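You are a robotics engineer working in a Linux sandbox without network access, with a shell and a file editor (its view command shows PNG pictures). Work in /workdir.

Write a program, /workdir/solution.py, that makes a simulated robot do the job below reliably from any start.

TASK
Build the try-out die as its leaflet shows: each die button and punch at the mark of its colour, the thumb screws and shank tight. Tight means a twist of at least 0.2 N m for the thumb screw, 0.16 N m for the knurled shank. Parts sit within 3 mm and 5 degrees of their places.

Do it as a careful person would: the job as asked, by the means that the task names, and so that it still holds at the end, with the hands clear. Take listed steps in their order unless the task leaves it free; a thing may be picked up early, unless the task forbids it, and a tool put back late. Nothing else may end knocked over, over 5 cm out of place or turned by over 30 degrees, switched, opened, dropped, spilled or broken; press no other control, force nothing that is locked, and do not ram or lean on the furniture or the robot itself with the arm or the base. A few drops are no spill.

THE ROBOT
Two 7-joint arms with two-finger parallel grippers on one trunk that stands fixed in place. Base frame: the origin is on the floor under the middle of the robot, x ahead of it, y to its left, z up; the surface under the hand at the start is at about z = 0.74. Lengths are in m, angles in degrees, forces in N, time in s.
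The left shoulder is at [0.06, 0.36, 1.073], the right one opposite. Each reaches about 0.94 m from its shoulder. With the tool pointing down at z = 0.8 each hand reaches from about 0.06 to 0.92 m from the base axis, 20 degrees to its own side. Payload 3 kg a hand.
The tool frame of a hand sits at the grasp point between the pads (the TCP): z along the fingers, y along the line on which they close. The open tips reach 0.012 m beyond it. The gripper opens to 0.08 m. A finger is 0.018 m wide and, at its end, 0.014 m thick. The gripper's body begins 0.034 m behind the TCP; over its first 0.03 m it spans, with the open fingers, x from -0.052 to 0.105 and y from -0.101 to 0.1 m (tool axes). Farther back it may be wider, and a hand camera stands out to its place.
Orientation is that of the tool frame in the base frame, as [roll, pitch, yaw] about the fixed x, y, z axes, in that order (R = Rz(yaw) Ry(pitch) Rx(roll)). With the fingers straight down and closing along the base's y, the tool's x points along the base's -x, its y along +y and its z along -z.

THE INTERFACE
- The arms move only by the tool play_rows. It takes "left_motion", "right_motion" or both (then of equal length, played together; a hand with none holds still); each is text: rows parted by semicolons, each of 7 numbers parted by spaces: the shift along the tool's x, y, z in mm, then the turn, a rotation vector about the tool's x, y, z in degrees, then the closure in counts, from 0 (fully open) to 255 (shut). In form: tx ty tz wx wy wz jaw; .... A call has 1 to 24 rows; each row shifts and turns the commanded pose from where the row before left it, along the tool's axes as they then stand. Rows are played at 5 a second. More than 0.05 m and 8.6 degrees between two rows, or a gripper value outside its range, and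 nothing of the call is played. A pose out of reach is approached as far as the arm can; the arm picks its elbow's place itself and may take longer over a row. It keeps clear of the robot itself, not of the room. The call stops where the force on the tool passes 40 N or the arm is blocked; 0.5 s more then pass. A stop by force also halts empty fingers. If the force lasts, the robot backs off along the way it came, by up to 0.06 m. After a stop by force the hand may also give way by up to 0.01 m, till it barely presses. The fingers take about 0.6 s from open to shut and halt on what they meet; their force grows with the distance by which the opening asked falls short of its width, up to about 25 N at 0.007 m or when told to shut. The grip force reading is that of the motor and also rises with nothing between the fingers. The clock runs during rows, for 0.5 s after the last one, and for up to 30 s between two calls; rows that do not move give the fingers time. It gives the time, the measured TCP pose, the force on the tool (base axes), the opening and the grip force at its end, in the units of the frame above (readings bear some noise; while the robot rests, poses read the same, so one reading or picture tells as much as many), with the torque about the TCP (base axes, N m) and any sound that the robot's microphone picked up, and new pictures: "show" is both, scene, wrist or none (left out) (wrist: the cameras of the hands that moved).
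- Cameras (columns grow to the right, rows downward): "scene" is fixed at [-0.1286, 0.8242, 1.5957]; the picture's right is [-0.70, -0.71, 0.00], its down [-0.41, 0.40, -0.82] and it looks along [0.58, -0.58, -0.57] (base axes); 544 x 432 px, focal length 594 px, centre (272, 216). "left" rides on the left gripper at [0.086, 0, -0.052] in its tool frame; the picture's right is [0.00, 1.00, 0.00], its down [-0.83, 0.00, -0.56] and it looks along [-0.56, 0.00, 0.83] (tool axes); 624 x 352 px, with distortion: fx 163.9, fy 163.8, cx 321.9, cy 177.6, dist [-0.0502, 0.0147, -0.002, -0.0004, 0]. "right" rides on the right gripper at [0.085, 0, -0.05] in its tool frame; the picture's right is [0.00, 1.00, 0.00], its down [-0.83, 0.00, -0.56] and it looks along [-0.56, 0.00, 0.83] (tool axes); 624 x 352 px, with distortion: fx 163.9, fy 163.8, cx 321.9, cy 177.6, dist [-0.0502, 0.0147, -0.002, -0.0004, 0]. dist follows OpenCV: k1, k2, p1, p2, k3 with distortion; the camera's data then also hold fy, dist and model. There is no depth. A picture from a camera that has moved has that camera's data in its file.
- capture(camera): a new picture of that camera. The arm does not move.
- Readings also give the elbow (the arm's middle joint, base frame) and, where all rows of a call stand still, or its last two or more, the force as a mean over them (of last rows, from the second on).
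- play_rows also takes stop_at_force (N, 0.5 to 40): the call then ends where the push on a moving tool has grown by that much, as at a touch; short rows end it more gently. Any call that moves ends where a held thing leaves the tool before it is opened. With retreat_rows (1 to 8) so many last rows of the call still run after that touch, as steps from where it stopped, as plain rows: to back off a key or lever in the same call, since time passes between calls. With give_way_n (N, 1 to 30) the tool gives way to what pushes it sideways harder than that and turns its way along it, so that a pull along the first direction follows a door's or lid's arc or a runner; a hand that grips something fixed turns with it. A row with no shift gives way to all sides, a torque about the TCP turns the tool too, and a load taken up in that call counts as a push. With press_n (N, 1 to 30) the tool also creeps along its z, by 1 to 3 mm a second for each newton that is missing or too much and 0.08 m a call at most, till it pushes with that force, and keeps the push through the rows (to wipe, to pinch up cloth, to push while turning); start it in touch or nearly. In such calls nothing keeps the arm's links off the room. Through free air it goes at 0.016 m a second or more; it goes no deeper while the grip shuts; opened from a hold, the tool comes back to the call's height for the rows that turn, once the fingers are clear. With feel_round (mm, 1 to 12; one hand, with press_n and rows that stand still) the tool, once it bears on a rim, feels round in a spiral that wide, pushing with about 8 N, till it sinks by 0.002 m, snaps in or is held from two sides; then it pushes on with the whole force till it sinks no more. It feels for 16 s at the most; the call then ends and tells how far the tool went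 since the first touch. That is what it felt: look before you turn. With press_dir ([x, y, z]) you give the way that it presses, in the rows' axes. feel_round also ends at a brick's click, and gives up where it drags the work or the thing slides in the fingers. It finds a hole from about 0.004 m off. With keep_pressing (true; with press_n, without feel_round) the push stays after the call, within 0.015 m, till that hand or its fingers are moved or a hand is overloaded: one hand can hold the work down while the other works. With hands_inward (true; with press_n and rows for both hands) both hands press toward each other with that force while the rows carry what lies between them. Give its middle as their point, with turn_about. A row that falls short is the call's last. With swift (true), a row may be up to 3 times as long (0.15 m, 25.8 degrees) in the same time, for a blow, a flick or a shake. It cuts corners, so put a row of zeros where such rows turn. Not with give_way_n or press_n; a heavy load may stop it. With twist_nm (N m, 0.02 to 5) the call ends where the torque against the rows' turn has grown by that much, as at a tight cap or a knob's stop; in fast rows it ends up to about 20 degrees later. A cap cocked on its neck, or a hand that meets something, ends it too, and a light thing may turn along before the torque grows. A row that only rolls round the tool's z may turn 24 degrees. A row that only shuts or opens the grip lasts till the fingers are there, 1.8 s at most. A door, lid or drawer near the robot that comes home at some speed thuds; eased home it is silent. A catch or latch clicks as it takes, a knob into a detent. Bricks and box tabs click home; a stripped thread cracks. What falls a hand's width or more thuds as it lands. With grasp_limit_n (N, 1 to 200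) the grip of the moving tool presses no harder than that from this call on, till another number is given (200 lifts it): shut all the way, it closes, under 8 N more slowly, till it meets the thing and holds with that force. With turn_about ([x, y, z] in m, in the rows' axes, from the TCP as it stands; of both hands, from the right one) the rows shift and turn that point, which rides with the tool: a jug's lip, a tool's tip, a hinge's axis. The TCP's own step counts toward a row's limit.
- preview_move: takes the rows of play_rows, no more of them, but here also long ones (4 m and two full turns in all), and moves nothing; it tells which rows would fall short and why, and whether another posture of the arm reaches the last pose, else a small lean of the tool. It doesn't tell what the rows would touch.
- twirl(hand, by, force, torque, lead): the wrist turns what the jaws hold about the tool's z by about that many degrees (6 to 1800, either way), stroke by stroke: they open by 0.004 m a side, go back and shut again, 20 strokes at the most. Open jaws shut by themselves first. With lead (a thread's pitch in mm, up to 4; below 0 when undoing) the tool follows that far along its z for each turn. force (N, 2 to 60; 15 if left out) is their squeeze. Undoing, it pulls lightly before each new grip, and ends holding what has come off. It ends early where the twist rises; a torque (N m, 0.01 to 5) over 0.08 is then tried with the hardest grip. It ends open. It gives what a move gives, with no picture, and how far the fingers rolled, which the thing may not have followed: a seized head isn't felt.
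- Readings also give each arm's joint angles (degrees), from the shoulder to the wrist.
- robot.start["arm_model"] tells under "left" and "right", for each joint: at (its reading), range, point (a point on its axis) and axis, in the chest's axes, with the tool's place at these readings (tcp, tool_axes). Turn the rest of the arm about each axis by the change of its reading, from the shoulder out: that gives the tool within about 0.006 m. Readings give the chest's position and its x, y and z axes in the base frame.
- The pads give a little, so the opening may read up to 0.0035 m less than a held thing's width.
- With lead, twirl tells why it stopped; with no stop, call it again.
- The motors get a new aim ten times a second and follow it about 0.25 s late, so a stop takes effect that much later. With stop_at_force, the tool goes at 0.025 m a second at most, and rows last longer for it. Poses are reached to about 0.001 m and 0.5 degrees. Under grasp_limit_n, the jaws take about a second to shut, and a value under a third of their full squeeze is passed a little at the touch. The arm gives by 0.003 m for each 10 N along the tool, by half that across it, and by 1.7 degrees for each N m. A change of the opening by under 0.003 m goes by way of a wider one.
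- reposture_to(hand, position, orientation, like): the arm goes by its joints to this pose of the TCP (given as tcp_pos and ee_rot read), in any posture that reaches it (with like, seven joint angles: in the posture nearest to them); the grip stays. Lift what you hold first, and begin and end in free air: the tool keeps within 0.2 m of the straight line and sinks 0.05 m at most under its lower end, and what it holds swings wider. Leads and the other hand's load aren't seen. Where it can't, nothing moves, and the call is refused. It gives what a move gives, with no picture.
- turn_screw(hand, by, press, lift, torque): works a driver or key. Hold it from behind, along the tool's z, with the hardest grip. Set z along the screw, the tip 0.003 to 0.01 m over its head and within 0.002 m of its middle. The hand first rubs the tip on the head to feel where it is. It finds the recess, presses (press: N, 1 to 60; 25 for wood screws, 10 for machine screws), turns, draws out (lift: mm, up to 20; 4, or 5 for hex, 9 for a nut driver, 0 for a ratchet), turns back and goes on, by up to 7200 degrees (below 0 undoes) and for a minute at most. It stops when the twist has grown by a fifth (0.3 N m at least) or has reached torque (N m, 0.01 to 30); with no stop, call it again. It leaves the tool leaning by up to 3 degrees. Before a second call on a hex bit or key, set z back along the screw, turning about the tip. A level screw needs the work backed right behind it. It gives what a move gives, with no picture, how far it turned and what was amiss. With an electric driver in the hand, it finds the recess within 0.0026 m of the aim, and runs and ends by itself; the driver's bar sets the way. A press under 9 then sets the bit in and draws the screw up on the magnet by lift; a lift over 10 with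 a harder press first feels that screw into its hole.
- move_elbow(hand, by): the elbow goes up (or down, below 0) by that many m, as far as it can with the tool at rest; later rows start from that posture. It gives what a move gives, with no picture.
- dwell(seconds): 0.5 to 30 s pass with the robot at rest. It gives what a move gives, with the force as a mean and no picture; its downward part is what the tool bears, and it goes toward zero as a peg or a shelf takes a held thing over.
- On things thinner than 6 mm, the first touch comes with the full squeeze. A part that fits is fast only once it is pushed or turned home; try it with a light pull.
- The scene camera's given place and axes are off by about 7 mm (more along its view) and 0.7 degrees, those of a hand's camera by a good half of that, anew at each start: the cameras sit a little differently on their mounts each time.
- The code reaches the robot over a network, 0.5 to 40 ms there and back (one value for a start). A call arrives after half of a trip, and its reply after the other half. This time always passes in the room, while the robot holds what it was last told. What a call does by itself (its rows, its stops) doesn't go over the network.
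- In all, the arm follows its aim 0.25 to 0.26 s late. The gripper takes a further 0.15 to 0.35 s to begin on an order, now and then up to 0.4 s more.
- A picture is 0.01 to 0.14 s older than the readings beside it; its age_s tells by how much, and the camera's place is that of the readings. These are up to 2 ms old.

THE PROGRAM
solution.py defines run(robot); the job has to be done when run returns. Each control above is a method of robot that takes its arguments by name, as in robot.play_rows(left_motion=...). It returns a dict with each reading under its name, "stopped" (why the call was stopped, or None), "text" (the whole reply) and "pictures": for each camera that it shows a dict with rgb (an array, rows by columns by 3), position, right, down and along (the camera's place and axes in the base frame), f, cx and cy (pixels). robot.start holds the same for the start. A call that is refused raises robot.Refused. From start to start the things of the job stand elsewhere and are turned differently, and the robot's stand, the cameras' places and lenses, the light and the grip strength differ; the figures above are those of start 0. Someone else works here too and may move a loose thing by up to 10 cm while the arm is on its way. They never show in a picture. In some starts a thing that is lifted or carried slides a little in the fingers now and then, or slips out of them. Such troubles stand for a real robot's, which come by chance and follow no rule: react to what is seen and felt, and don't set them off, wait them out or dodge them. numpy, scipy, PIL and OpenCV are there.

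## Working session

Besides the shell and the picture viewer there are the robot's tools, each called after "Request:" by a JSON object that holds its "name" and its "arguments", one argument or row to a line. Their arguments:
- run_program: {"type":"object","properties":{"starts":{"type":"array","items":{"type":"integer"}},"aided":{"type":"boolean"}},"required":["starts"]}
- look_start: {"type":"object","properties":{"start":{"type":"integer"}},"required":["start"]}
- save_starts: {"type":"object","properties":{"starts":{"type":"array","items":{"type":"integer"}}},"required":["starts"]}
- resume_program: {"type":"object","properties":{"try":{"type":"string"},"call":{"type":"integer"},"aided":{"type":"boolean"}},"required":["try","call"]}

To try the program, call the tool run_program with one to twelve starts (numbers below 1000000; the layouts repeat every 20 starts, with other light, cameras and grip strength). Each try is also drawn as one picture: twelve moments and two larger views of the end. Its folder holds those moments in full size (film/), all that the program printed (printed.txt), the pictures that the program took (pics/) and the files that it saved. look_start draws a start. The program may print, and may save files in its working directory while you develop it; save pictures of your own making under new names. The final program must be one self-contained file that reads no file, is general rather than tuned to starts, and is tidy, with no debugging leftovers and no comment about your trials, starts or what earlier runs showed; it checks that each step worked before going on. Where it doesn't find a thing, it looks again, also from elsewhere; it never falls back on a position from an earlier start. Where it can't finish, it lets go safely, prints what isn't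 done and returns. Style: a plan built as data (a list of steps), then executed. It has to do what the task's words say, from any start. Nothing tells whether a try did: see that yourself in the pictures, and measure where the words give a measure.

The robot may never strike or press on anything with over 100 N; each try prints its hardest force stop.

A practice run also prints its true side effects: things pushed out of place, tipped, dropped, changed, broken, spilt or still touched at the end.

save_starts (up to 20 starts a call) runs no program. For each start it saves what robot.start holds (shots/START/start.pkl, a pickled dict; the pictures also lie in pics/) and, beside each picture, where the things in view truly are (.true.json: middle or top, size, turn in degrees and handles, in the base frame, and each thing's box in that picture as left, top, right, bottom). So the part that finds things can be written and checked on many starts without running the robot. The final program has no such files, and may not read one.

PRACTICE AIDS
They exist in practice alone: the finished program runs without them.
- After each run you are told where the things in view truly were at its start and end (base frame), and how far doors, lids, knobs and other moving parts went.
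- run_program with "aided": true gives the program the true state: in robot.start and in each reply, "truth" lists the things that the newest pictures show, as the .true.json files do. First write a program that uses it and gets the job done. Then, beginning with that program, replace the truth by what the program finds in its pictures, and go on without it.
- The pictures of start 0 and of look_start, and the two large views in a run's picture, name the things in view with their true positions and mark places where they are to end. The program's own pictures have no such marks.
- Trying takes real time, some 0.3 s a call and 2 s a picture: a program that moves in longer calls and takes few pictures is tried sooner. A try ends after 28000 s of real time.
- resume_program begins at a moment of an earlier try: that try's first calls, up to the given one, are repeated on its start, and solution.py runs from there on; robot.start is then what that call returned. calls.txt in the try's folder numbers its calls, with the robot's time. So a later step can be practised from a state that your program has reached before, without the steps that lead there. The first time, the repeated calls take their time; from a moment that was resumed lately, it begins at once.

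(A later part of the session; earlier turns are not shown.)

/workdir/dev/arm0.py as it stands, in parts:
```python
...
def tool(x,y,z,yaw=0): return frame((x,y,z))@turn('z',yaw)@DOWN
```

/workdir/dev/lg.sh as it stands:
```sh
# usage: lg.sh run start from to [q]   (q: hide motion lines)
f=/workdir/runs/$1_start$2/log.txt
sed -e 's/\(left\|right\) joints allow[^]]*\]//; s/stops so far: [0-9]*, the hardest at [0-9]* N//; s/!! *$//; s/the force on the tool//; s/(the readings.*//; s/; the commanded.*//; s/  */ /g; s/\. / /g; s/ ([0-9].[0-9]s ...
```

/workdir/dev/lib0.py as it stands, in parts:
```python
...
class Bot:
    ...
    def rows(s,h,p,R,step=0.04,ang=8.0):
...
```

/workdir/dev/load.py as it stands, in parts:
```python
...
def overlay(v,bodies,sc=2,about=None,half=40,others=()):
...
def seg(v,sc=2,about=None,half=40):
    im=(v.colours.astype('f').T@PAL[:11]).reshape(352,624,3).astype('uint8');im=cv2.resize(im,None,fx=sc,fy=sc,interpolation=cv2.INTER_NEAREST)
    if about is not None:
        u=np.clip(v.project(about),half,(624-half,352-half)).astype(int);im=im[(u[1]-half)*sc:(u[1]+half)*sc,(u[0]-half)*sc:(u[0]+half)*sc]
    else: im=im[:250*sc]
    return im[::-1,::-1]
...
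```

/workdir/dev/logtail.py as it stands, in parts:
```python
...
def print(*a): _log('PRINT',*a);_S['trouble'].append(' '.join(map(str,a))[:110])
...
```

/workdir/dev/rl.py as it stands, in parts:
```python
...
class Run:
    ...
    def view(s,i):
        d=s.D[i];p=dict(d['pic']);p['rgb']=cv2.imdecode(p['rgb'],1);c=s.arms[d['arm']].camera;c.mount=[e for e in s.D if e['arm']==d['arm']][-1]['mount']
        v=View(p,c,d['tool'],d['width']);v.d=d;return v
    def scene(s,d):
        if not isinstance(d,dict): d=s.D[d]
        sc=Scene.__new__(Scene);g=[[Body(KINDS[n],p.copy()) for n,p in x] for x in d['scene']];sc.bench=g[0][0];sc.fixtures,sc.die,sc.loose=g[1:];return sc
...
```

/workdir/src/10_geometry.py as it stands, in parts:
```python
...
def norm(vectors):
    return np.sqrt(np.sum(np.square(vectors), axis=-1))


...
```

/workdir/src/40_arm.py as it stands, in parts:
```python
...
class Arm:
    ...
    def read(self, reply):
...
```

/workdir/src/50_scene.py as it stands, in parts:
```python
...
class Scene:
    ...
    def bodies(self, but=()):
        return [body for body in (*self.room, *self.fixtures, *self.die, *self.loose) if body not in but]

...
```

Request:
{"name": "run_program", "arguments": {
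  "starts": [63,65,46,70,51,54,58,59,49],
  "aided": true
}}

```text
start 63: the program ran to its end; ended at 859 s after 451 calls; force stops 0; side effects: none; picture: runs/019_start63/film.png
truly, at the start (base frame, m): die shoe middle [0.276, -0.598, 0.792], turned 54.0 degrees; gold die button middle [0.521, -0.266, 0.762], turned -20.0 degrees; gold punch middle [0.748, -0.371, 0.769], turned 128.0 degrees; black die button middle [0.66, -0.181, 0.75], turned -21.0 degrees; black punch middle [0.605, -0.437, 0.781], turned -87.0 degrees; silver die button middle [0.536, -0.223, 0.75], turned -7.0 degrees; silver punch middle [0.741, -0.28, 0.769], turned -50.0 degrees; brass collar middle [0.612, -0.148, 0.748], turned -45.0 degrees; die spring middle [0.768, -0.305, 0.755], turned -68.0 degrees; brass collar middle [0.394, -0.348, 0.748], turned -103.0 degrees; die spring middle [0.789, -0.364, 0.755], turned -47.0 degrees; guide plate middle [0.168, -0.882, 0.767], turned -142.0 degrees; punch plate middle [0.079, -0.769, 0.768], turned -142.0 degrees; top plate middle [0.123, -0.825, 0.775], turned -142.0 degrees; thumb screw middle [0.506, -0.398, 0.773], turned -123.0 degrees; thumb screw middle [0.458, -0.515, 0.752], turned 136.0 degrees
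truly, at the end (base frame, m): die shoe middle [0.275, -0.598, 0.792], turned 55.0 degrees; gold die button middle [0.261, -0.618, 0.764], turned -64.0 degrees; gold punch middle [0.748, -0.371, 0.769], turned 128.0 degrees; black die button middle [0.275, -0.598, 0.764], turned 44.0 degrees; black punch middle [0.607, -0.509, 0.746], turned 78.0 degrees; silver die button middle [0.29, -0.578, 0.764], turned 65.0 degrees; silver punch middle [0.741, -0.28, 0.769], turned -50.0 degrees; brass collar middle [0.319, -0.536, 0.77], turned -126.0 degrees; die spring middle [0.32, -0.536, 0.803], turned -113.0 degrees; brass collar middle [0.232, -0.66, 0.77], turned 123.0 degrees; die spring middle [0.232, -0.659, 0.803], turned -101.0 degrees; guide plate middle [0.275, -0.598, 0.783], turned 55.0 degrees; punch plate middle [0.053, -0.796, 0.768], turned -164.0 degrees; top plate middle [0.07, -0.865, 0.775], turned -164.0 degrees; thumb screw middle [0.363, -0.606, 0.761], turned 177.0 degrees; thumb screw middle [0.358, -0.518, 0.749], turned 68.0 degrees
cpu 200 5 ['fit the die spring: the die shoe is not in sight', "CRASH n(T)>2 and T[-1]==T[-2]==T[-3]) or _S['t']>3500: raise"]

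start 65: the program ran to its end; ended at 1512 s after 790 calls; force stops 0; side effects: none; picture: runs/019_start65/film.png
truly, at the start (base frame, m): die shoe middle [0.601, -0.16, 0.792], turned -84.0 degrees; gold die button middle [0.522, 0.206, 0.75], turned -163.0 degrees; gold punch middle [0.73, 0.278, 0.783], turned -90.0 degrees; black die button middle [0.533, 0.362, 0.75], turned 79.0 degrees; black punch middle [0.786, 0.209, 0.769], turned 18.0 degrees; silver die button middle [0.558, 0.297, 0.762], turned 28.0 degrees; silver punch middle [0.715, 0.365, 0.77], turned -47.0 degrees; brass collar middle [0.621, 0.419, 0.748], turned -22.0 degrees; die spring middle [0.667, 0.048, 0.755], turned 91.0 degrees; brass collar middle [0.619, 0.046, 0.748], turned -106.0 degrees; die spring middle [0.678, 0.248, 0.767], turned -73.0 degrees; guide plate middle [0.728, -0.435, 0.767], turned -87.0 degrees; punch plate middle [0.584, -0.442, 0.768], turned -87.0 degrees; top plate middle [0.656, -0.439, 0.775], turned -87.0 degrees; thumb screw middle [0.611, 0.1, 0.761], turned -40.0 degrees; thumb screw middle [0.651, 0.107, 0.754], turned 39.0 degrees
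truly, at the end (base frame, m): die shoe middle [0.602, -0.12, 0.792], turned -90.0 degrees; gold punch middle [0.73, 0.278, 0.783], turned -90.0 degrees; black punch middle [0.786, 0.209, 0.769], turned 18.0 degrees; silver punch middle [0.715, 0.365, 0.77], turned -47.0 degrees; die spring middle [0.667, 0.048, 0.755], turned 91.0 degrees; brass collar middle [0.602, -0.043, 0.77], turned -150.0 degrees; die spring middle [0.678, 0.248, 0.767], turned -73.0 degrees; guide plate middle [0.602, -0.12, 0.783], turned -90.0 degrees; punch plate middle [0.584, -0.442, 0.768], turned -87.0 degrees; top plate middle [0.656, -0.439, 0.775], turned -87.0 degrees; thumb screw middle [0.611, 0.1, 0.761], turned -40.0 degrees; thumb screw middle [0.651, 0.107, 0.754], turned 39.0 degrees; knurled shank middle [0.692, 0.186, 0.772], turned -50.0 degrees; try-out die leaflet middle [0.835, -0.107, 0.873], turned -90.0 degrees; punch board middle [0.655, 0.238, 0.772], turned -90.0 degrees; plate board middle [0.656, -0.439, 0.751], turned -87.0 degrees
cpu 542 4 ['fit the guide plate: the guide plate can neither be gripped ', "CRASH n(T)>2 and T[-1]==T[-2]==T[-3]) or _S['t']>3500: raise"]

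start 46: the program ran to its end; ended at 2130 s after 1002 calls; force stops 0; side effects: none; picture: runs/019_start46/film.png
truly, at the start (base frame, m): die shoe middle [0.626, -0.164, 0.792], turned 116.0 degrees; gold die button middle [0.537, 0.209, 0.748], turned -92.0 degrees; gold punch middle [0.784, 0.312, 0.746], turned -168.0 degrees; black die button middle [0.583, 0.333, 0.762], turned -90.0 degrees; black punch middle [0.777, 0.226, 0.769], turned 169.0 degrees; silver die button middle [0.541, 0.304, 0.748], turned -90.0 degrees; silver punch middle [0.793, 0.319, 0.769], turned 91.0 degrees; brass collar middle [0.577, -0.021, 0.748], turned -99.0 degrees; die spring middle [0.522, 0.391, 0.755], turned -142.0 degrees; brass collar middle [0.677, 0.406, 0.748], turned 15.0 degrees; die spring middle [0.719, 0.182, 0.767], turned 80.0 degrees; guide plate middle [0.747, -0.434, 0.767], turned -90.0 degrees; punch plate middle [0.603, -0.436, 0.768], turned -90.0 degrees; top plate middle [0.675, -0.435, 0.775], turned -90.0 degrees; thumb screw middle [0.613, 0.101, 0.761], turned 157.0 degrees; thumb screw middle [0.679, 0.128, 0.773], turned 150.0 degrees
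truly, at the end (base frame, m): die shoe middle [0.634, -0.073, 0.792], turned 75.0 degrees; die spring middle [0.616, -0.146, 0.803], turned 4.0 degrees; guide plate middle [0.634, -0.073, 0.783], turned 75.0 degrees; punch plate middle [0.634, -0.073, 0.824], turned -105.0 degrees; top plate middle [0.634, -0.073, 0.843], turned -105.0 degrees; thumb screw middle [0.622, -0.119, 0.843], turned -133.0 degrees; thumb screw middle [0.646, -0.027, 0.843], turned -3.0 degrees; knurled shank middle [0.634, -0.073, 0.866], turned -88.0 degrees
cpu 311 1 ['The die is built.']

start 70: the program ran to its end; ended at 1823 s after 983 calls; force stops 0; side effects: ds screw on the floor; picture: runs/019_start70/film.png
truly, at the start (base frame, m): die shoe middle [0.623, -0.214, 0.792], turned 125.0 degrees; gold die button middle [0.53, 0.087, 0.75], turned 164.0 degrees; gold punch middle [0.76, 0.196, 0.769], turned -58.0 degrees; black die button middle [0.583, 0.233, 0.762], turned -90.0 degrees; black punch middle [0.761, 0.107, 0.769], turned 92.0 degrees; silver die button middle [0.545, 0.196, 0.75], turned 127.0 degrees; silver punch middle [0.73, 0.228, 0.783], turned -90.0 degrees; brass collar middle [0.81, 0.038, 0.748], turned 154.0 degrees; die spring middle [0.823, 0.126, 0.755], turned 108.0 degrees; brass collar middle [0.786, 0.243, 0.748], turned -165.0 degrees; die spring middle [0.718, 0.281, 0.751], turned -178.0 degrees; guide plate middle [0.756, -0.551, 0.767], turned -95.0 degrees; punch plate middle [0.613, -0.539, 0.768], turned -95.0 degrees; top plate middle [0.685, -0.545, 0.775], turned -95.0 degrees; thumb screw middle [0.604, -0.032, 0.761], turned 159.0 degrees; thumb screw middle [0.691, -0.005, 0.761], turned -25.0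 degrees
truly, at the end (base frame, m): die shoe middle [0.601, -0.176, 0.792], turned 86.0 degrees; black punch middle [0.602, -0.177, 0.809], turned -18.0 degrees; silver punch middle [0.603, -0.152, 0.809], turned 165.0 degrees; die spring middle [0.596, -0.253, 0.803], turned 76.0 degrees; brass collar middle [0.607, -0.1, 0.77], turned -148.0 degrees; die spring middle [0.607, -0.101, 0.803], turned 26.0 degrees; guide plate middle [0.601, -0.177, 0.783], turned 86.0 degrees; punch plate middle [0.601, -0.176, 0.824], turned -94.0 degrees; top plate middle [0.602, -0.176, 0.843], turned -94.0 degrees; thumb screw middle [0.216, -0.107, 0.023], turned 169.0 degrees; thumb screw middle [0.605, -0.128, 0.849], turned 109.0 degrees; knurled shank middle [0.681, 0.127, 0.772], turned -127.0 degrees; try-out die leaflet middle [0.835, -0.207, 0.873], turned -90.0 degrees; spares carton middle [0.874, -0.296, 1.185], turned -92.0 degrees; spares carton middle [0.882, -0.237, 1.185], turned -87.0 degrees; plate board middle [0.685, -0.545, 0.751], turned -95.0 degrees
cpu 285 5 ['tighten the thumb screw: the thumb screw is not tight', "CRASH n(T)>2 and T[-1]==T[-2]==T[-3]) or _S['t']>3500: raise"]

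start 51: the program ran to its end; ended at 1085 s after 603 calls; force stops 0; side effects: ds board is still touched; picture: runs/019_start51/film.png
truly, at the start (base frame, m): die shoe middle [0.621, -0.164, 0.792], turned -44.0 degrees; gold die button middle [0.599, 0.125, 0.762], turned 8.0 degrees; gold punch middle [0.7, 0.171, 0.758], turned -54.0 degrees; black die button middle [0.577, 0.287, 0.75], turned -67.0 degrees; black punch middle [0.711, 0.067, 0.781], turned 178.0 degrees; silver die button middle [0.58, 0.164, 0.762], turned -36.0 degrees; silver punch middle [0.8, 0.224, 0.769], turned 124.0 degrees; brass collar middle [0.711, 0.268, 0.754], turned 56.0 degrees; die spring middle [0.533, 0.124, 0.755], turned 15.0 degrees; brass collar middle [0.637, 0.324, 0.748], turned -134.0 degrees; die spring middle [0.778, 0.283, 0.755], turned 124.0 degrees; guide plate middle [0.727, -0.538, 0.767], turned -90.0 degrees; punch plate middle [0.654, -0.375, 0.753], turned 101.0 degrees; top plate middle [0.808, -0.553, 0.753], turned -78.0 degrees; thumb screw middle [0.631, 0.048, 0.775], turned -90.0 degrees; thumb screw middle [0.684, -0.019, 0.761], turned 160.0 degrees
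truly, at the end (base frame, m): die shoe middle [0.574, -0.107, 0.792], turned -91.0 degrees; gold punch middle [0.7, 0.171, 0.758], turned -54.0 degrees; black punch middle [0.711, 0.067, 0.781], turned 178.0 degrees; silver punch middle [0.8, 0.224, 0.769], turned 124.0 degrees; brass collar middle [0.575, -0.031, 0.77], turned -120.0 degrees; die spring middle [0.575, -0.032, 0.803], turned 119.0 degrees; die spring middle [0.574, -0.184, 0.803], turned -32.0 degrees; guide plate middle [0.574, -0.108, 0.783], turned -90.0 degrees; punch plate middle [0.574, -0.108, 0.824], turned 90.0 degrees; top plate middle [0.808, -0.553, 0.753], turned -78.0 degrees; thumb screw middle [0.631, 0.048, 0.775], turned -90.0 degrees; thumb screw middle [0.684, -0.019, 0.761], turned 160.0 degrees; knurled shank middle [0.699, 0.09, 0.772], turned -170.0 degrees; punch board middle [0.655, 0.138, 0.772], turned -90.0 degrees; try-out die leaflet middle [0.835, -0.207, 0.873], turned -90.0 degrees
cpu 211 4 ['fit the gold punch: something is in the way of the fingers a', "CRASH n(T)>2 and T[-1]==T[-2]==T[-3]) or _S['t']>3500: raise"]

start 54: the program ran to its end; ended at 1656 s after 865 calls; force stops 0; side effects: none; picture: runs/019_start54/film.png
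truly, at the start (base frame, m): die shoe middle [0.623, -0.11, 0.792], turned -70.0 degrees; gold die button middle [0.557, 0.227, 0.762], turned 37.0 degrees; gold punch middle [0.806, 0.245, 0.769], turned -32.0 degrees; black die button middle [0.573, 0.355, 0.762], turned 176.0 degrees; black punch middle [0.748, 0.129, 0.781], turned 21.0 degrees; silver die button middle [0.583, 0.288, 0.762], turned -90.0 degrees; silver punch middle [0.73, 0.328, 0.783], turned -90.0 degrees; brass collar middle [0.529, 0.327, 0.748], turned -65.0 degrees; die spring middle [0.661, 0.122, 0.767], turned -79.0 degrees; brass collar middle [0.746, 0.375, 0.748], turned -81.0 degrees; die spring middle [0.605, 0.175, 0.767], turned -172.0 degrees; guide plate middle [0.733, -0.446, 0.767], turned -93.0 degrees; punch plate middle [0.532, -0.414, 0.746], turned 90.0 degrees; top plate middle [0.661, -0.443, 0.775], turned -93.0 degrees; thumb screw middle [0.618, 0.052, 0.761], turned 58.0 degrees; thumb screw middle [0.683, 0.067, 0.761], turned -64.0 degrees
truly, at the end (base frame, m): die shoe middle [0.598, -0.095, 0.792], turned -91.0 degrees; gold punch middle [0.806, 0.245, 0.769], turned -32.0 degrees; black punch middle [0.748, 0.129, 0.781], turned 21.0 degrees; silver punch middle [0.73, 0.328, 0.783], turned -90.0 degrees; brass collar middle [0.599, -0.019, 0.77], turned -169.0 degrees; die spring middle [0.599, -0.019, 0.803], turned -12.0 degrees; brass collar middle [0.597, -0.172, 0.77], turned 52.0 degrees; die spring middle [0.597, -0.172, 0.803], turned 180.0 degrees; guide plate middle [0.598, -0.095, 0.783], turned -91.0 degrees; punch plate middle [0.56, -0.578, 0.76], turned 101.0 degrees; top plate middle [0.679, -0.254, 0.753], turned -172.0 degrees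; thumb screw middle [0.618, 0.052, 0.761], turned 58.0 degrees; thumb screw middle [0.683, 0.067, 0.761], turned -64.0 degrees; knurled shank middle [0.671, 0.209, 0.772], turned 132.0 degrees; plate board middle [0.663, -0.443, 0.751], turned -92.0 degrees; try-out die leaflet middle [0.846, -0.111, 0.873], turned -91.0 degrees
cpu 280 9 ['fit the punch plate: no punch plate is to be seen', "CRASH n(T)>2 and T[-1]==T[-2]==T[-3]) or _S['t']>3500: raise"]

start 58: the program ran to its end; ended at 532 s after 267 calls; force stops 0; side effects: ds button gold on the floor; picture: runs/019_start58/film.png
truly, at the start (base frame, m): die shoe middle [0.635, 0.001, 0.792], turned 63.0 degrees; gold die button middle [0.53, 0.303, 0.75], turned 162.0 degrees; gold punch middle [0.708, 0.348, 0.758], turned -179.0 degrees; black die button middle [0.583, 0.433, 0.762], turned -90.0 degrees; black punch middle [0.785, 0.294, 0.769], turned -65.0 degrees; silver die button middle [0.615, 0.39, 0.762], turned 157.0 degrees; silver punch middle [0.712, 0.497, 0.746], turned -176.0 degrees; brass collar middle [0.561, 0.508, 0.748], turned -146.0 degrees; die spring middle [0.812, 0.409, 0.755], turned -47.0 degrees; brass collar middle [0.524, -0.087, 0.748], turned -75.0 degrees; die spring middle [0.61, 0.524, 0.755], turned 177.0 degrees; guide plate middle [0.723, -0.34, 0.767], turned -90.0 degrees; punch plate middle [0.579, -0.34, 0.768], turned -90.0 degrees; top plate middle [0.822, -0.329, 0.753], turned -146.0 degrees; thumb screw middle [0.631, 0.248, 0.775], turned -90.0 degrees; thumb screw middle [0.647, 0.167, 0.761], turned 59.0 degrees
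truly, at the end (base frame, m): die shoe middle [0.624, 0.013, 0.792], turned 72.0 degrees; gold punch middle [0.708, 0.348, 0.758], turned -179.0 degrees; black die button middle [0.583, 0.433, 0.762], turned -90.0 degrees; black punch middle [0.785, 0.294, 0.769], turned -65.0 degrees; silver die button middle [0.615, 0.39, 0.762], turned 157.0 degrees; silver punch middle [0.712, 0.497, 0.746], turned -176.0 degrees; brass collar middle [0.561, 0.508, 0.748], turned -146.0 degrees; die spring middle [0.812, 0.409, 0.755], turned -47.0 degrees; brass collar middle [0.524, -0.087, 0.748], turned -75.0 degrees; die spring middle [0.61, 0.524, 0.755], turned 177.0 degrees; guide plate middle [0.723, -0.34, 0.767], turned -90.0 degrees; punch plate middle [0.579, -0.34, 0.768], turned -90.0 degrees; top plate middle [0.822, -0.329, 0.753], turned -146.0 degrees; thumb screw middle [0.631, 0.248, 0.775], turned -90.0 degrees; thumb screw middle [0.647, 0.167, 0.761], turned 59.0 degrees; knurled shank middle [0.655, 0.308, 0.772], turned -90.0 degrees
cpu 203 5 ['fit the gold die button: no gold die button is to be seen', "CRASH n(T)>2 and T[-1]==T[-2]==T[-3]) or _S['t']>3500: raise"]

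start 59: the program ran to its end; ended at 1870 s after 839 calls; force stops 0; side effects: none; picture: runs/019_start59/film.png
truly, at the start (base frame, m): die shoe middle [0.599, -0.183, 0.792], turned -78.0 degrees; gold die button middle [0.523, 0.127, 0.75], turned -10.0 degrees; gold punch middle [0.762, 0.145, 0.769], turned -6.0 degrees; black die button middle [0.583, 0.233, 0.762], turned -90.0 degrees; black punch middle [0.712, 0.084, 0.781], turned -93.0 degrees; silver die button middle [0.534, 0.174, 0.75], turned -131.0 degrees; silver punch middle [0.697, 0.233, 0.781], turned -102.0 degrees; brass collar middle [0.567, 0.134, 0.76], turned -7.0 degrees; die spring middle [0.554, 0.293, 0.755], turned 33.0 degrees; brass collar middle [0.527, 0.216, 0.748], turned -58.0 degrees; die spring middle [0.786, 0.19, 0.755], turned 52.0 degrees; guide plate middle [0.727, -0.538, 0.767], turned -90.0 degrees; punch plate middle [0.612, -0.357, 0.746], turned -175.0 degrees; top plate middle [0.6, -0.54, 0.765], turned 3.0 degrees; thumb screw middle [0.606, 0.044, 0.773], turned -48.0 degrees; thumb screw middle [0.658, -0.04, 0.761], turned -149.0 degrees
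truly, at the end (base frame, m): die shoe middle [0.593, -0.128, 0.792], turned -81.0 degrees; die spring middle [0.605, -0.204, 0.803], turned -66.0 degrees; die spring middle [0.581, -0.052, 0.803], turned 6.0 degrees; guide plate middle [0.593, -0.128, 0.783], turned -81.0 degrees; punch plate middle [0.593, -0.128, 0.824], turned -81.0 degrees; top plate middle [0.593, -0.129, 0.843], turned 99.0 degrees; thumb screw middle [0.586, -0.081, 0.843], turned 56.0 degrees; thumb screw middle [0.6, -0.176, 0.843], turned 107.0 degrees; knurled shank middle [0.593, -0.129, 0.866], turned 118.0 degrees
cpu 291 1 ['The die is built.']

start 49: the program ran to its end; ended at 2003 s after 893 calls; force stops 0; side effects: none; picture: runs/019_start49/film.png
truly, at the start (base frame, m): die shoe middle [0.578, -0.096, 0.792], turned -104.0 degrees; gold die button middle [0.597, 0.231, 0.762], turned 11.0 degrees; gold punch middle [0.778, 0.293, 0.769], turned -64.0 degrees; black die button middle [0.532, 0.365, 0.75], turned -144.0 degrees; black punch middle [0.73, 0.278, 0.783], turned -90.0 degrees; silver die button middle [0.574, 0.327, 0.762], turned 115.0 degrees; silver punch middle [0.798, 0.379, 0.769], turned -15.0 degrees; brass collar middle [0.669, 0.014, 0.748], turned 115.0 degrees; die spring middle [0.665, 0.136, 0.755], turned -179.0 degrees; brass collar middle [0.553, 0.155, 0.752], turned 158.0 degrees; die spring middle [0.797, 0.228, 0.751], turned 89.0 degrees; guide plate middle [0.751, -0.39, 0.767], turned -89.0 degrees; punch plate middle [0.607, -0.392, 0.768], turned -89.0 degrees; top plate middle [0.679, -0.391, 0.775], turned -89.0 degrees; thumb screw middle [0.631, 0.198, 0.775], turned -90.0 degrees; thumb screw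 middle [0.708, 0.204, 0.773], turned 134.0 degrees
truly, at the end (base frame, m): die shoe middle [0.598, -0.062, 0.792], turned -86.0 degrees; brass collar middle [0.592, 0.014, 0.77], turned -4.0 degrees; die spring middle [0.593, 0.015, 0.803], turned 145.0 degrees; die spring middle [0.604, -0.138, 0.803], turned -85.0 degrees; guide plate middle [0.598, -0.062, 0.783], turned -86.0 degrees; punch plate middle [0.598, -0.062, 0.824], turned -86.0 degrees; top plate middle [0.598, -0.062, 0.843], turned -86.0 degrees; thumb screw middle [0.602, -0.11, 0.843], turned 25.0 degrees; thumb screw middle [0.595, -0.014, 0.843], turned -104.0 degrees; knurled shank middle [0.598, -0.062, 0.866], turned -129.0 degrees
cpu 225 1 ['The die is built.']
```

```bash
cd /workdir; grep PRINT runs/019_*/log.txt | sed 's/runs.019_start//; s/.log.txt//; s/  */ /g' | cut -c1-170
```

```text
46:2129.7 PRINT The die is built.
49:2002.7 PRINT The die is built.
51: 915.0 PRINT fit the gold punch: something is in the way of the fingers at the gold punch
51: 959.6 PRINT fit the gold punch: something is in the way of the fingers at the gold punch
51:1085.3 PRINT fit the gold punch: something is in the way of the fingers at the gold punch
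54: 571.2 PRINT fit the guide plate: the guide plate slipped out of the fingers
54: 651.9 PRINT fit the guide plate: the top plate slipped out of the fingers
54: 696.2 PRINT fit the guide plate: the guide plate slipped out of the fingers
54: 823.6 PRINT fit the die spring: the die spring slipped out of the fingers
54:1047.2 PRINT fit the punch plate: the punch plate slipped out of the fingers
54:1233.9 PRINT fit the punch plate: the punch plate does not go in
54:1559.0 PRINT fit the punch plate: no punch plate is to be seen
54:1656.1 PRINT fit the punch plate: no punch plate is to be seen
58: 188.6 PRINT fit the gold die button: the gold die button slipped out of the fingers
58: 278.8 PRINT fit the gold die button: no gold die button is to be seen
58: 395.8 PRINT fit the gold die button: no gold die button is to be seen
58: 532.0 PRINT fit the gold die button: no gold die button is to be seen
59:1870.2 PRINT The die is built.
63: 384.4 PRINT fit the brass collar: the brass collar is no longer where it was
63: 815.3 PRINT fit the die spring: the die shoe is not where it was
63: 838.1 PRINT fit the die spring: the die shoe is not in sight
63: 859.3 PRINT fit the die spring: the die shoe is not in sight
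65: 928.8 PRINT fit the guide plate: no guide plate is to be seen
65:1390.1 PRINT fit the guide plate: no guide plate is to be seen
65:1512.2 PRINT fit the guide plate: the guide plate can neither be gripped nor pushed free
70:1235.1 PRINT fit the thumb screw: the thumb screw is no longer where it was
70:1750.7 PRINT tighten the thumb screw: the thumb screw is not tight
70:1792.3 PRINT tighten the thumb screw: the thumb screw is not tight
70:1823.2 PRINT tighten the thumb screw: the thumb screw is not tight
```

```bash
cd /workdir && sh dev/lg.sh 019 70 1180 1830 q | grep -v "BLOCKED" | cut -c1-160 | head -70; cat dev/rl.py; grep -n "^def " dev/load.py
```

```text
1188.2 check_load top plate [ 602 -176.6 854.9] y85.5 t0.5 err [-0.1 0.4 -0.1] trueT 1 hold [-1.7 0 14.1] y180.0 t180.0
1194.4 lower True
1197.3 holds True top plate [ 601.7 -176.6 830 ] y85.6 t0.0 err [ -0.3 0.4 -25 ] trueT 1 off [0 0 0.]
1207.3 went_down True top plate [ 602 -177 830.] y85.5 t0.0 err [-0 1 0.] trueT 0
1207.3 STEP fit the thumb screw cpu 205
1219.7 plan_transfer thumb screw [605.2 -32.4 740.1] y-4.0 t1.9 err [ 0.6 -0.2 0.1] trueT 0 left cost 0.7 lean 12 hold [ 6.4 0 36.4] y180.0 t170.0 out [ 0 0 30.
1219.7 take thumb screw
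1235.1 PRINT fit the thumb screw: the thumb screw is no longer where it was
1235.1 recover
1275.5 plan_transfer thumb screw [689.9 -54.6 750.7] y142.5 t87.0 err [ 1.4 -1.2 2.8] trueT 73 right cost 9.0 lean 3 hold [-9 0 5.] y0.0 t90.0 out [ 0 0 30.]
1275.5 take thumb screw
1307.5 lock_on thumb screw 0.36
1307.5 check_load thumb screw [688.8 -54.4 780.8] y-12.2 t87.0 err [1.3 0.1 2.9] trueT 73 hold [-9.1 0 4.5] y0.0 t90.0
1317.9 lock_on thumb screw 0.41
1317.9 check_load thumb screw [ 678.2 -377.3 766.7] y-45.2 t89.7 err [ 1.2 -0.2 3.9] trueT 76 hold [-9.1 0 4.5] y0.0 t90.0
1323.5 lower True
1337.2 plan_transfer thumb screw [ 678.6 -376.7 751.3] y0.7 t87.5 err [ 0.6 -0 4.2] trueT 73 right cost 3.7 lean 3 hold [-37 0 5.] y0.0 t90.0 out [ 0 0 30.]
1337.2 take thumb screw
1351.6 lock_on thumb screw 0.36
1351.6 check_load thumb screw [ 677.7 -376.9 781.6] y1.2 t87.6 err [0.7 0.6 3.4] trueT 74 hold [-36.9 0 4.8] y0.0 t90.0
1351.6 put thumb screw
1363.0 lock_on thumb screw 0.37
1363.0 check_load thumb screw [ 598.2 -225.2 861.4] y-139.8 t0.2 err [-2.8 -2.3 -0.6] trueT 14 hold [-36.9 0 4.8] y0.0 t90.0
1368.9  play_ r 13 give_=2 stop_=10 [ 594.3 -228.4 882 ] F [-1.3, -0.4, 1.8] w 24.0 !! stopped in row 6 (right hand): changed by as much as was asked
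1370.1  play_ r 11 give_=2 stop_=10 [ 594.1 -228.5 882 ] F [-1.8, -1.3, 2.2] w 24.0 !! stopped in row 4 (right hand): changed by as much as was asked
1383.7  play_ r 5 press=8 feel_=4 [ 591.1 -233.3 871.7] F [-0.1, 0.2, 0.8] w 24.0 !! the right tool went since the first touch: [-0.0031, -0.0049, -0.01] stoppe
1386.7 lower True
1390.4 holds True thumb screw [ 597.9 -225.6 828 ] y-139.4 t0.0 err [ -3.1 -2.6 -34 ] trueT 14 off [0 0 0.]
1408.1 went_down False thumb screw [ 598.7 -224.7 828 ] y-139.4 t0.0 err [-4.3 -5.7 -5 ] trueT 73
1418.4 plan_transfer thumb screw [ 620.8 -206.5 857.3] y-62.4 t88.3 err [0.8 0.1 3.9] trueT 73 right cost 3.4 lean 2 hold [-37 0 5.] y0.0 t90.0 out [ 0 0 30.]
1418.4 take thumb screw
1435.3 lock_on thumb screw 0.36
1435.3 check_load thumb screw [ 620.5 -205.1 889 ] y35.8 t88.2 err [0.5 0.7 3.7] trueT 73 hold [-37.2 0 4.2] y0.0 t90.0
1435.3 put thumb screw
1442.9 lock_on thumb screw 0.37
1442.9 check_load thumb screw [ 598.9 -225.5 858 ] y-138.7 t0.1 err [-3.1 -2.5 -3 ] trueT 15 hold [-40 0 4.2] y-86.3 t90.0
1448.8  play_ r 13 give_=2 stop_=10 [ 596.1 -228 882.2] F [-0.8, -0.4, 1.0] w 23.7 !! stopped in row 7 (right hand): changed by as much as was asked
1450.0  play_ r 10 give_=2 stop_=10 [ 596 -228.1 882.1] F [-1.0, 0.2, 2.7] w 23.7 !! stopped in row 4 (right hand): changed by as much as was asked
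1463.3  play_ r 5 press=8 feel_=4 [ 595.2 -234 870.1] F [-0.2, -0.2, -0.9] w 23.9 !! the right tool went since the first touch: [-0.0006, -0.006, -0.012] stoppe
1464.6 lower True
1468.2 holds True thumb screw [ 598.5 -225.4 828 ] y-139.1 t0.0 err [ -3.5 -2.4 -33 ] trueT 15 off [0 0 0.]
1482.9 went_down False thumb screw [ 599.2 -224.7 828 ] y-139.1 t0.0 err [-8.8 -1.7 -5 ] trueT 72
1502.0 plan_transfer thumb screw [ 623.3 -207 857.2] y-71.7 t87.4 err [0.4 1.2 4.1] trueT 72 right cost 2.9 lean 7 hold [-36.4 0 11.4] y180.0 t100.0 out [ 0 0 3
1502.0 take thumb screw
1518.8 lock_on thumb screw 0.45
1518.8 check_load thumb screw [ 623.4 -205.8 888.5] y38.1 t87.5 err [-0.4 1.4 4.4] trueT 72 hold [-36.3 0 11 ] y180.0 t100.0
1518.8 put thumb screw
1526.4 lock_on thumb screw 0.38
1526.4 check_load thumb screw [ 598.9 -225.3 856.9] y-138.4 t0.3 err [-2.2 -3.2 -4.1] trueT 15 hold [-39.8 -0 11.6] y180.0 t100.0
1532.5  play_ r 13 give_=2 stop_=10 [ 596.6 -227.5 882.5] F [-0.3, -0.2, 0.8] w 24.0 !! stopped in row 8 (right hand): changed by as much as was asked
1533.6  play_ r 9 give_=2 stop_=10 [ 596.6 -227.6 882.4] F [-0.5, 1.0, 3.0] w 24.0 !! stopped in row 4 (right hand): changed by as much as was asked
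1544.9  play_ r 5 press=8 feel_=4 [ 597.2 -224.9 875.2] F [-0.6, -0.4, 1.4] w 23.8 !! the right tool went since the first touch: [0.0007, 0.0024, -0.0072] stopp
1548.0 lower True
1551.2 holds True thumb screw [ 599 -224.5 828 ] y-138.6 t0.0 err [ -2 -2.5 -33 ] trueT 15 off [0 0 0.]
1569.1 went_down True thumb screw [ 599.4 -224.6 828 ] y-138.6 t0.0 err [-10.6 -9.6 -5 ] trueT 73
1569.1 STEP fit the thumb screw cpu 258
1581.8 plan_transfer thumb screw [690.9 -5.3 740.2] y13.1 t0.0 err [-0.1 -0.3 0.2] trueT 0 left cost 0.0 lean 0 hold [-0 0 37.] y180.0 t180.0 out [ 0 0 30.]
1581.8 take thumb screw
1607.1 lock_on thumb screw 0.26
1607.1 check_load thumb screw [691.3 -5 770.8] y13.3 t0.2 err [ 0.4 -0.1 -0.2] trueT 1 hold [-0.3 0 36.8] y180.0 t180.0
1607.1 put thumb screw
1619.1 lock_on thumb screw 0.44
1619.1 check_load thumb screw [ 604.6 -127.6 859.3] y146.2 t0.1 err [0.5 0.4 0.3] trueT 1 hold [-0.3 0 36.8] y180.0 t180.0
1626.6 lower True
1630.4 holds True thumb screw [ 604.9 -128.7 828 ] y146.5 t0.0 err [ 0.9 -0.7 -31 ] trueT 1 off [0 0 0.]
1640.3 went_down True thumb screw [ 604.3 -128.9 828 ] y146.5 t0.0 err [-0.7 -0.9 0 ] trueT 0
1640.3 STEP tighten the thumb screw cpu 265
1720.8  twirl r 1 by=1080 force=15 torqu=0.30000000000000004 lead=1.0 [ 597.1 -226.2 872.7] F [0.6, 0.9, 0.3] w 38.8 !! fingers rolled: 1080.0 strokes: 7
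1739.0  twirl r 1 by=1080 force=15 torqu=0.30000000000000004 lead=1.0 [ 596.7 -226.2 871.3] F [0.2, 0.6, -0.2] w 0.7 !! heard: thud fingers rolled: 0.0 strokes:
1750.7 lock_on thumb screw 0.21
exec(open('/workdir/dev/load.py').read())
KINDS={k.name:k for k in (*PARTS,SHOE,TRAY,BOARD,BENCH,UNSEEN)}
class Run:
    def __init__(s,run,n):
        f=open(f'/workdir/runs/{int(run):03d}_start{n}/views.pkl','rb');s.start=pickle.load(f);s.D=[];s.X=[]
        try:
            while 1:
                d=pickle.load(f);(s.D if 'pic' in d else s.X).append(d)
        except Exception: pass
        s.arms={k:Arm(s,k) for k in('left','right')}
    def view(s,i):
        d=s.D[i];p=dict(d['pic']);p['rgb']=cv2.imdecode(p['rgb'],1);c=s.arms[d['arm']].camera;c.mount=[e for e in s.D if e['arm']==d['arm']][-1]['mount']
        v=View(p,c,d['tool'],d['width']);v.d=d;return v
    def scene(s,d):
        if not isinstance(d,dict): d=s.D[d]
        sc=Scene.__new__(Scene);g=[[Body(KINDS[n],p.copy()) for n,p in x] for x in d['scene']];sc.bench=g[0][0];sc.fixtures,sc.die,sc.loose=g[1:];return sc
    def arm(s,d):
        if not isinstance(d,dict): d=s.D[d]
        a=s.arms[d['arm']];a.pose,a.joints,a.width=d['tool'],d['joints'],d['width'];a.opening=d.get('opening',d['width']);a.load=d['load'] and Body(KINDS[d['load'][0]],d['load'][1]);return a
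6:def load(n,run='01[23]',only=None):
16:def overlay(v,bodies,sc=2,about=None,half=40,others=()):
25:def grid(ims,cols):
28:def pr(p): return '%s y%.1f t%.1f'%((p[:3,3]*1000).round(1),heading(p[:,1])-90,angle_between(p[:3,2],UP))
29:def mesh(x,y,z): return np.stack(np.meshgrid(x,y,z,indexing='ij'),-1)
31:def seg(v,sc=2,about=None,half=40):
37:def strip(views,p,n=7,half=30,sc=3,bodies=()):
```

```bash
cd /workdir && sed -n 14,45p dev/load.py; cat > dev/sh.py <<'E'
# sh.py run start t0 t1 name [half]: crops round the true thing, raw / overlay of belief after / segmentation
exec(open('/workdir/dev/rl.py').read())
R=Run(sys.argv[1],sys.argv[2]);t0,t1=map(float,sys.argv[3:5]);name=sys.argv[5];half=int(sys.argv[6]) if len(sys.argv)>6 else 45
I=[i for i,d in enumerate(R.D) if t0<=d['t']<=t1][:7];S=R.scene(min(I[-1]+1,len(R.D)-1));rows=[[],[],[]];sc=max(1,110//half)
for i in I:
    v=R.view(i);T=[x for x in v.d['truth'] or [] if x['name']==name];c=min((np.array(x['centre']) for x in T),key=lambda c:norm(c-v.tool[:3,3])) if T else min((b.middle for b in S.bodies() if b.kind.name==name),key=lambda c:norm(c-v.tool[:3,3]))
    B=[b for b in S.bodies() if b.kind.name==name]
    rows[0].append(overlay(v,[],sc,c,half));rows[1].append(overlay(v,B,sc,c,half));rows[2].append(seg(v,sc,c,half))
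cv2.imwrite('/tmp/o.png',np.vstack([np.hstack(r) for r in rows]));print(I)
E
OMP_NUM_THREADS=1 python dev/sh.py 19 70 1324 1345 "thumb screw" 36
```

```text
            if not any(norm(np.subtract(t['centre'],s['centre']))<.003 and s['name']==t['name'] for s in truth): truth.append(t)
    return arms,views,truth
def overlay(v,bodies,sc=2,about=None,half=40,others=()):
    im=np.clip(v.rgb[...,::-1],0,255).astype('uint8');im=cv2.resize(im,None,fx=sc,fy=sc,interpolation=cv2.INTER_CUBIC)
    for b in bodies:
        X=match_edges(v,b,[*bodies,*others],2)[0]
        for u in (v.project(X)+0.5)*sc-0.5: cv2.circle(im,(int(round(u[0])),int(round(u[1]))),1 if sc>1 else 0,(255,0,255),-1)
    if about is not None:
        u=np.clip(v.project(about),half,(624-half,352-half)).astype(int);im=im[(u[1]-half)*sc:(u[1]+half)*sc,(u[0]-half)*sc:(u[0]+half)*sc]
    else: im=im[:250*sc]
    return im[::-1,::-1]
def grid(ims,cols):
    while len(ims)%cols: ims.append(ims[0]*0)
    return np.vstack([np.hstack(ims[i:i+cols]) for i in range(0,len(ims),cols)])
def pr(p): return '%s y%.1f t%.1f'%((p[:3,3]*1000).round(1),heading(p[:,1])-90,angle_between(p[:3,2],UP))
def mesh(x,y,z): return np.stack(np.meshgrid(x,y,z,indexing='ij'),-1)
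PAL=np.array([(90,90,90),(140,120,100),(60,120,60),(160,60,20),(190,190,150),(60,20,60),(0,100,255),(0,200,230),(0,0,200),(0,0,0),(255,255,255)]+[(255,0,255)]*5,'uint8')
def seg(v,sc=2,about=None,half=40):
    im=(v.colours.astype('f').T@PAL[:11]).reshape(352,624,3).astype('uint8');im=cv2.resize(im,None,fx=sc,fy=sc,interpolation=cv2.INTER_NEAREST)
    if about is not None:
        u=np.clip(v.project(about),half,(624-half,352-half)).astype(int);im=im[(u[1]-half)*sc:(u[1]+half)*sc,(u[0]-half)*sc:(u[0]+half)*sc]
    else: im=im[:250*sc]
    return im[::-1,::-1]
def strip(views,p,n=7,half=30,sc=3,bodies=()):
    vs=sorted([v for v in views if v.frames(v.project(p)) and v.behind_hand(unit(p-v.eye)[None])[0]>1],key=lambda v:norm(v.eye-p))[:n]
    a=[overlay(v,bodies,sc,p,half) for v in vs];b=[seg(v,sc,p,half) for v in vs];z=[np.zeros((2*half*sc,2*half*sc,3),'uint8')]*(n-len(a));return a+z+b+z
[158, 159, 160, 161]
```

View /tmp/o.png

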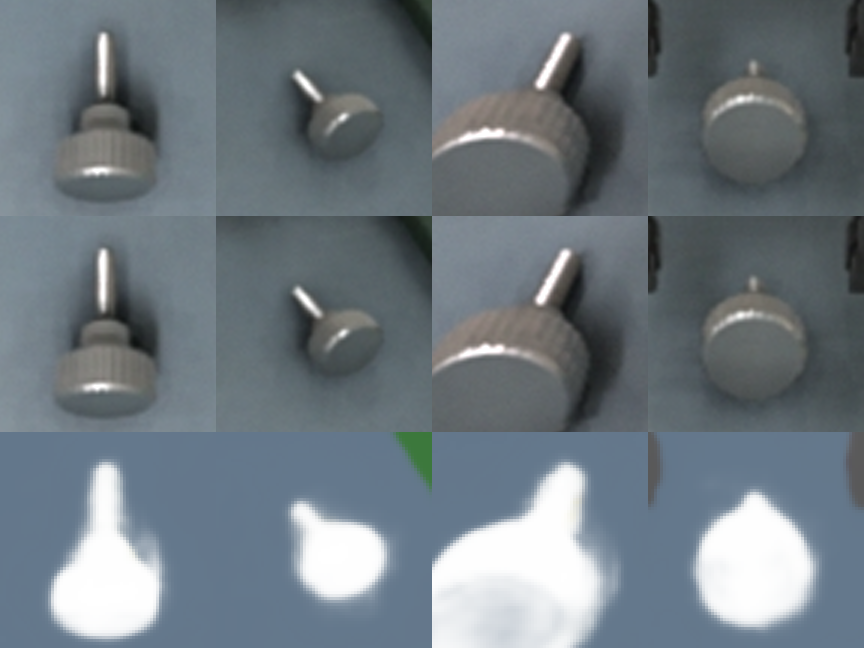

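```bash
cd /workdir && cat dev/t11.py; echo ----; cat dev/t12.py; sh dev/lg.sh 019 65 640 1000 q | cut -c1-160 | head -40
```

```text
# replays the close inspections of an aided run: RUN_START[_view]
exec(open('/workdir/dev/rl.py').read())
import re
def groups(r,s):
    L=open(f'/workdir/runs/{int(r):03d}_start{s}/log.txt').read().split('\n');V=[];name=None
    for l in L:
        if m:=re.search(r'\. view (\d+)',l): V.append(int(m[1]))
        if m:=re.search(r'holds (\w+) ([a-z ]+) \[(.*?)\]',l): yield V[-3:],KINDS[m[2]],np.array(m[3].split(),float)*MM,m[1]
def judge(sc,truth,place,kind):
    o=[];T=[t for t in truth if t['name'] in KINDS and t['name']!='die shoe']
    for p in sc.loose:
        if norm((p.middle-place)[:2])>.12 or p.kind is SHANK: continue
        c=[t for t in T if t['name']==p.kind.name]
        if not c: continue
        t=min(c,key=lambda t:norm(p.middle-t['centre']));e=(p.middle-t['centre'])/MM;main=p.kind is kind and norm(p.middle-place)<.02;dt=min(abs(p.tilt-t['tilt']),abs(180-p.tilt-t['tilt']) if p.kind.ends_alike else 999)
        if norm(e)>(1.5 if main else 5) or dt>(4 if main else 20): o.append(f"{'*'*int(main)}{p.kind.name} e{e.round(1)} T{p.tilt:.0f}/{t['tilt']}")
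    return o
if __name__=='__main__':
  for n in sys.argv[1:]:
    r,s,*only=n.split('_');R=Run(r,s);t0=time.process_time();k=0
    for V,kind,pos,held in groups(r,s):
        if only and str(V[-1]) not in only: continue
        sc=R.scene(V[0]);views=[R.view(i) for i in V];ex=min((p for p in sc.loose if p.kind is kind),key=lambda p:norm(p.pose[:3,3]-pos));known=list(sc.loose);truth=max((v.d['truth'] or [] for v in views),key=len)
        if not only and held=='False' and ex.tilt<3 and kind.colour not in(SILVER,BLACK,STEEL): continue
        sc.find_parts(views,ex.middle,.12);k+=1;o=judge(sc,truth,ex.middle,kind)
        new=[p for p in sc.loose if p.kind is kind and p not in known and norm(p.middle-ex.middle)<.04]
        if not new: o.append('NOT FOUND')
        elif kind is SHANK and norm(new[0].middle-ex.middle)>.0015: o.append('shank '+str((new[0].middle-ex.middle)/MM))
        lost=collections.Counter(p.kind.name for p in known)-collections.Counter(p.kind.name for p in sc.loose)
        if lost: o.append('lost '+str(list(lost)))
        if o: print(n,V[-1],kind.name,held,'|',*o,flush=True)
    print(n,k,'%.0fs'%(time.process_time()-t0))
----
# replays went_down
exec(open('/workdir/dev/rl.py').read())
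import re,builtins
for n in sys.argv[1:]:
    r,s=n.split('_');R=Run(r,s);V=[];o=[];M=[];t0=time.process_time()
    def max(*a,**k):
        x=builtins.max(*a,**k)
        if isinstance(a[0],map): M.append(x*1e6)
        return x
    for l in open(f'/workdir/runs/{int(r):03d}_start{s}/log.txt'):
        if m:=re.search(r'\. view (\d+)',l): V.append(int(m[1]))
        if m:=re.search(r'went_down (\w+) ([a-z ]+) \[(.*?)\] y(\S+)',l):
            sc=R.scene(V[-1]);k=KINDS[m[2]];p=min((b for b in sc.loose+sc.die if b.kind is k),key=lambda b:norm(b.pose[:3,3]-np.array(m[3].split(),float)*MM));p.pose=frame(p.middle-UP*k.shape.middle[2])@turn('z',float(m[4]));views=[R.view(i) for i in V[-3:]]
            ok=sc.went_down(p,views);o.append(f"{''.join(w[0] for w in k.name.split())} {M[-2]:.0f}/{M[-1]:.0f}"+('' if ok else ' NO'))
    print(n,'%.0fs'%(time.process_time()-t0),' | '.join(o))
 669.9 lock_on die shoe 0.44 (22.9s)
 669.9 lock_on die shoe 0.44 (14.4s)
 711.1 overview
 781.5 lock_on die shoe 0.47
 781.5 lock_on guide plate 0.41
 781.5 lock_on guide plate 0.41
 817.0 find_parts missing ['guide plate']
 817.0 overview
 887.6 lock_on die shoe 0.42 (12.5s)
 928.8 find_parts missing ['guide plate']
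 928.8 PRINT fit the guide plate: no guide plate is to be seen
 928.8 recover
 938.0 lock_on die shoe 0.39
 938.0 lock_on die shoe 0.39
 938.0 overview
```

```bash
cd /workdir && awk '$1>560 && $1<720' runs/019_start65/log.txt | grep -v "play_\|move_" | sed 's/  */ /g' | cut -c1-160 | head -40; OMP_NUM_THREADS=1 python dev/sh.py 19 65 600 675 "guide plate" 100
```

```text
 563.8 . view 72
 563.8 lock_on guide plate 0.54 (0.4s)
 563.8 check_load guide plate [ 602. -119.1 861.3] y-89.9 t0.0 err [ 0. -0.1 0.3] trueT 0 hold [-0.7 0. 6.5] y0.0 t170.0 (0.7s)
 563.8 confirm_die die shoe [ 601.5 -120. 740. ] y-89.8 t0.0 err [-0.5 0. -0.5] trueT 0 (0.1s)
 574.4 lower True (0.0s)
 574.4 let_go
 578.1 holds True guide plate [ 601.5 -120. 778. ] y-89.8 t0.0 err [ -0.5 -1. -83. ] trueT 0 off [0. 0. 0.] (0.0s)
 582.0 . view 73
 584.9 . view 74
 588.2 . view 75
 588.2 lock_on die shoe 0.61 (0.3s)
 588.2 find_die die shoe [ 601.7 -119.9 740. ] y-90.0 t0.0 err [-0.3 0.1 -0.5] trueT 0 (0.3s)
 588.2 went_down False guide plate [ 601.7 -120. 778. ] y-89.9 t0.0 err [-0.3 0. 0. ] trueT 0 (0.8s)
 592.5 . view 76
 595.4 . view 77
 598.8 . view 78
 598.8 lock_on die shoe 0.63 (0.3s)
 598.8 find_die die shoe [ 601.8 -119.8 740. ] y-89.9 t0.0 err [-0.2 0.2 -0.5] trueT 0 (0.3s)
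 598.8 find_parts missing ['guide plate'] (3.5s)
 598.8 overview
 612.4 . view 79
 616.5 . view 80
 621.9 . view 81
 625.3 . view 82
 629.4 . view 83
 633.0 . view 84
 643.3 . view 85
 647.1 . view 86
 650.8 . view 87
 655.0 . view 88
 659.5 . view 89
 662.8 . view 90
 666.2 . view 91
 669.9 . view 92
 669.9 lock_on die shoe 0.44 (22.9s)
 669.9 lock_on die shoe 0.44 (14.4s)
 669.9 find_die die shoe [ 601.9 -119.9 740. ] y-89.8 t0.0 err [-0.1 0.1 -0.5] trueT 0 (39.3s)
 669.9 lock_on guide plate 0.65 (0.8s)
 669.9 lock_on guide plate 0.65 (0.7s)
 669.9 lock_on punch plate 0.74 (0.0s)
[79, 80, 81, 82, 83, 84, 85]
```

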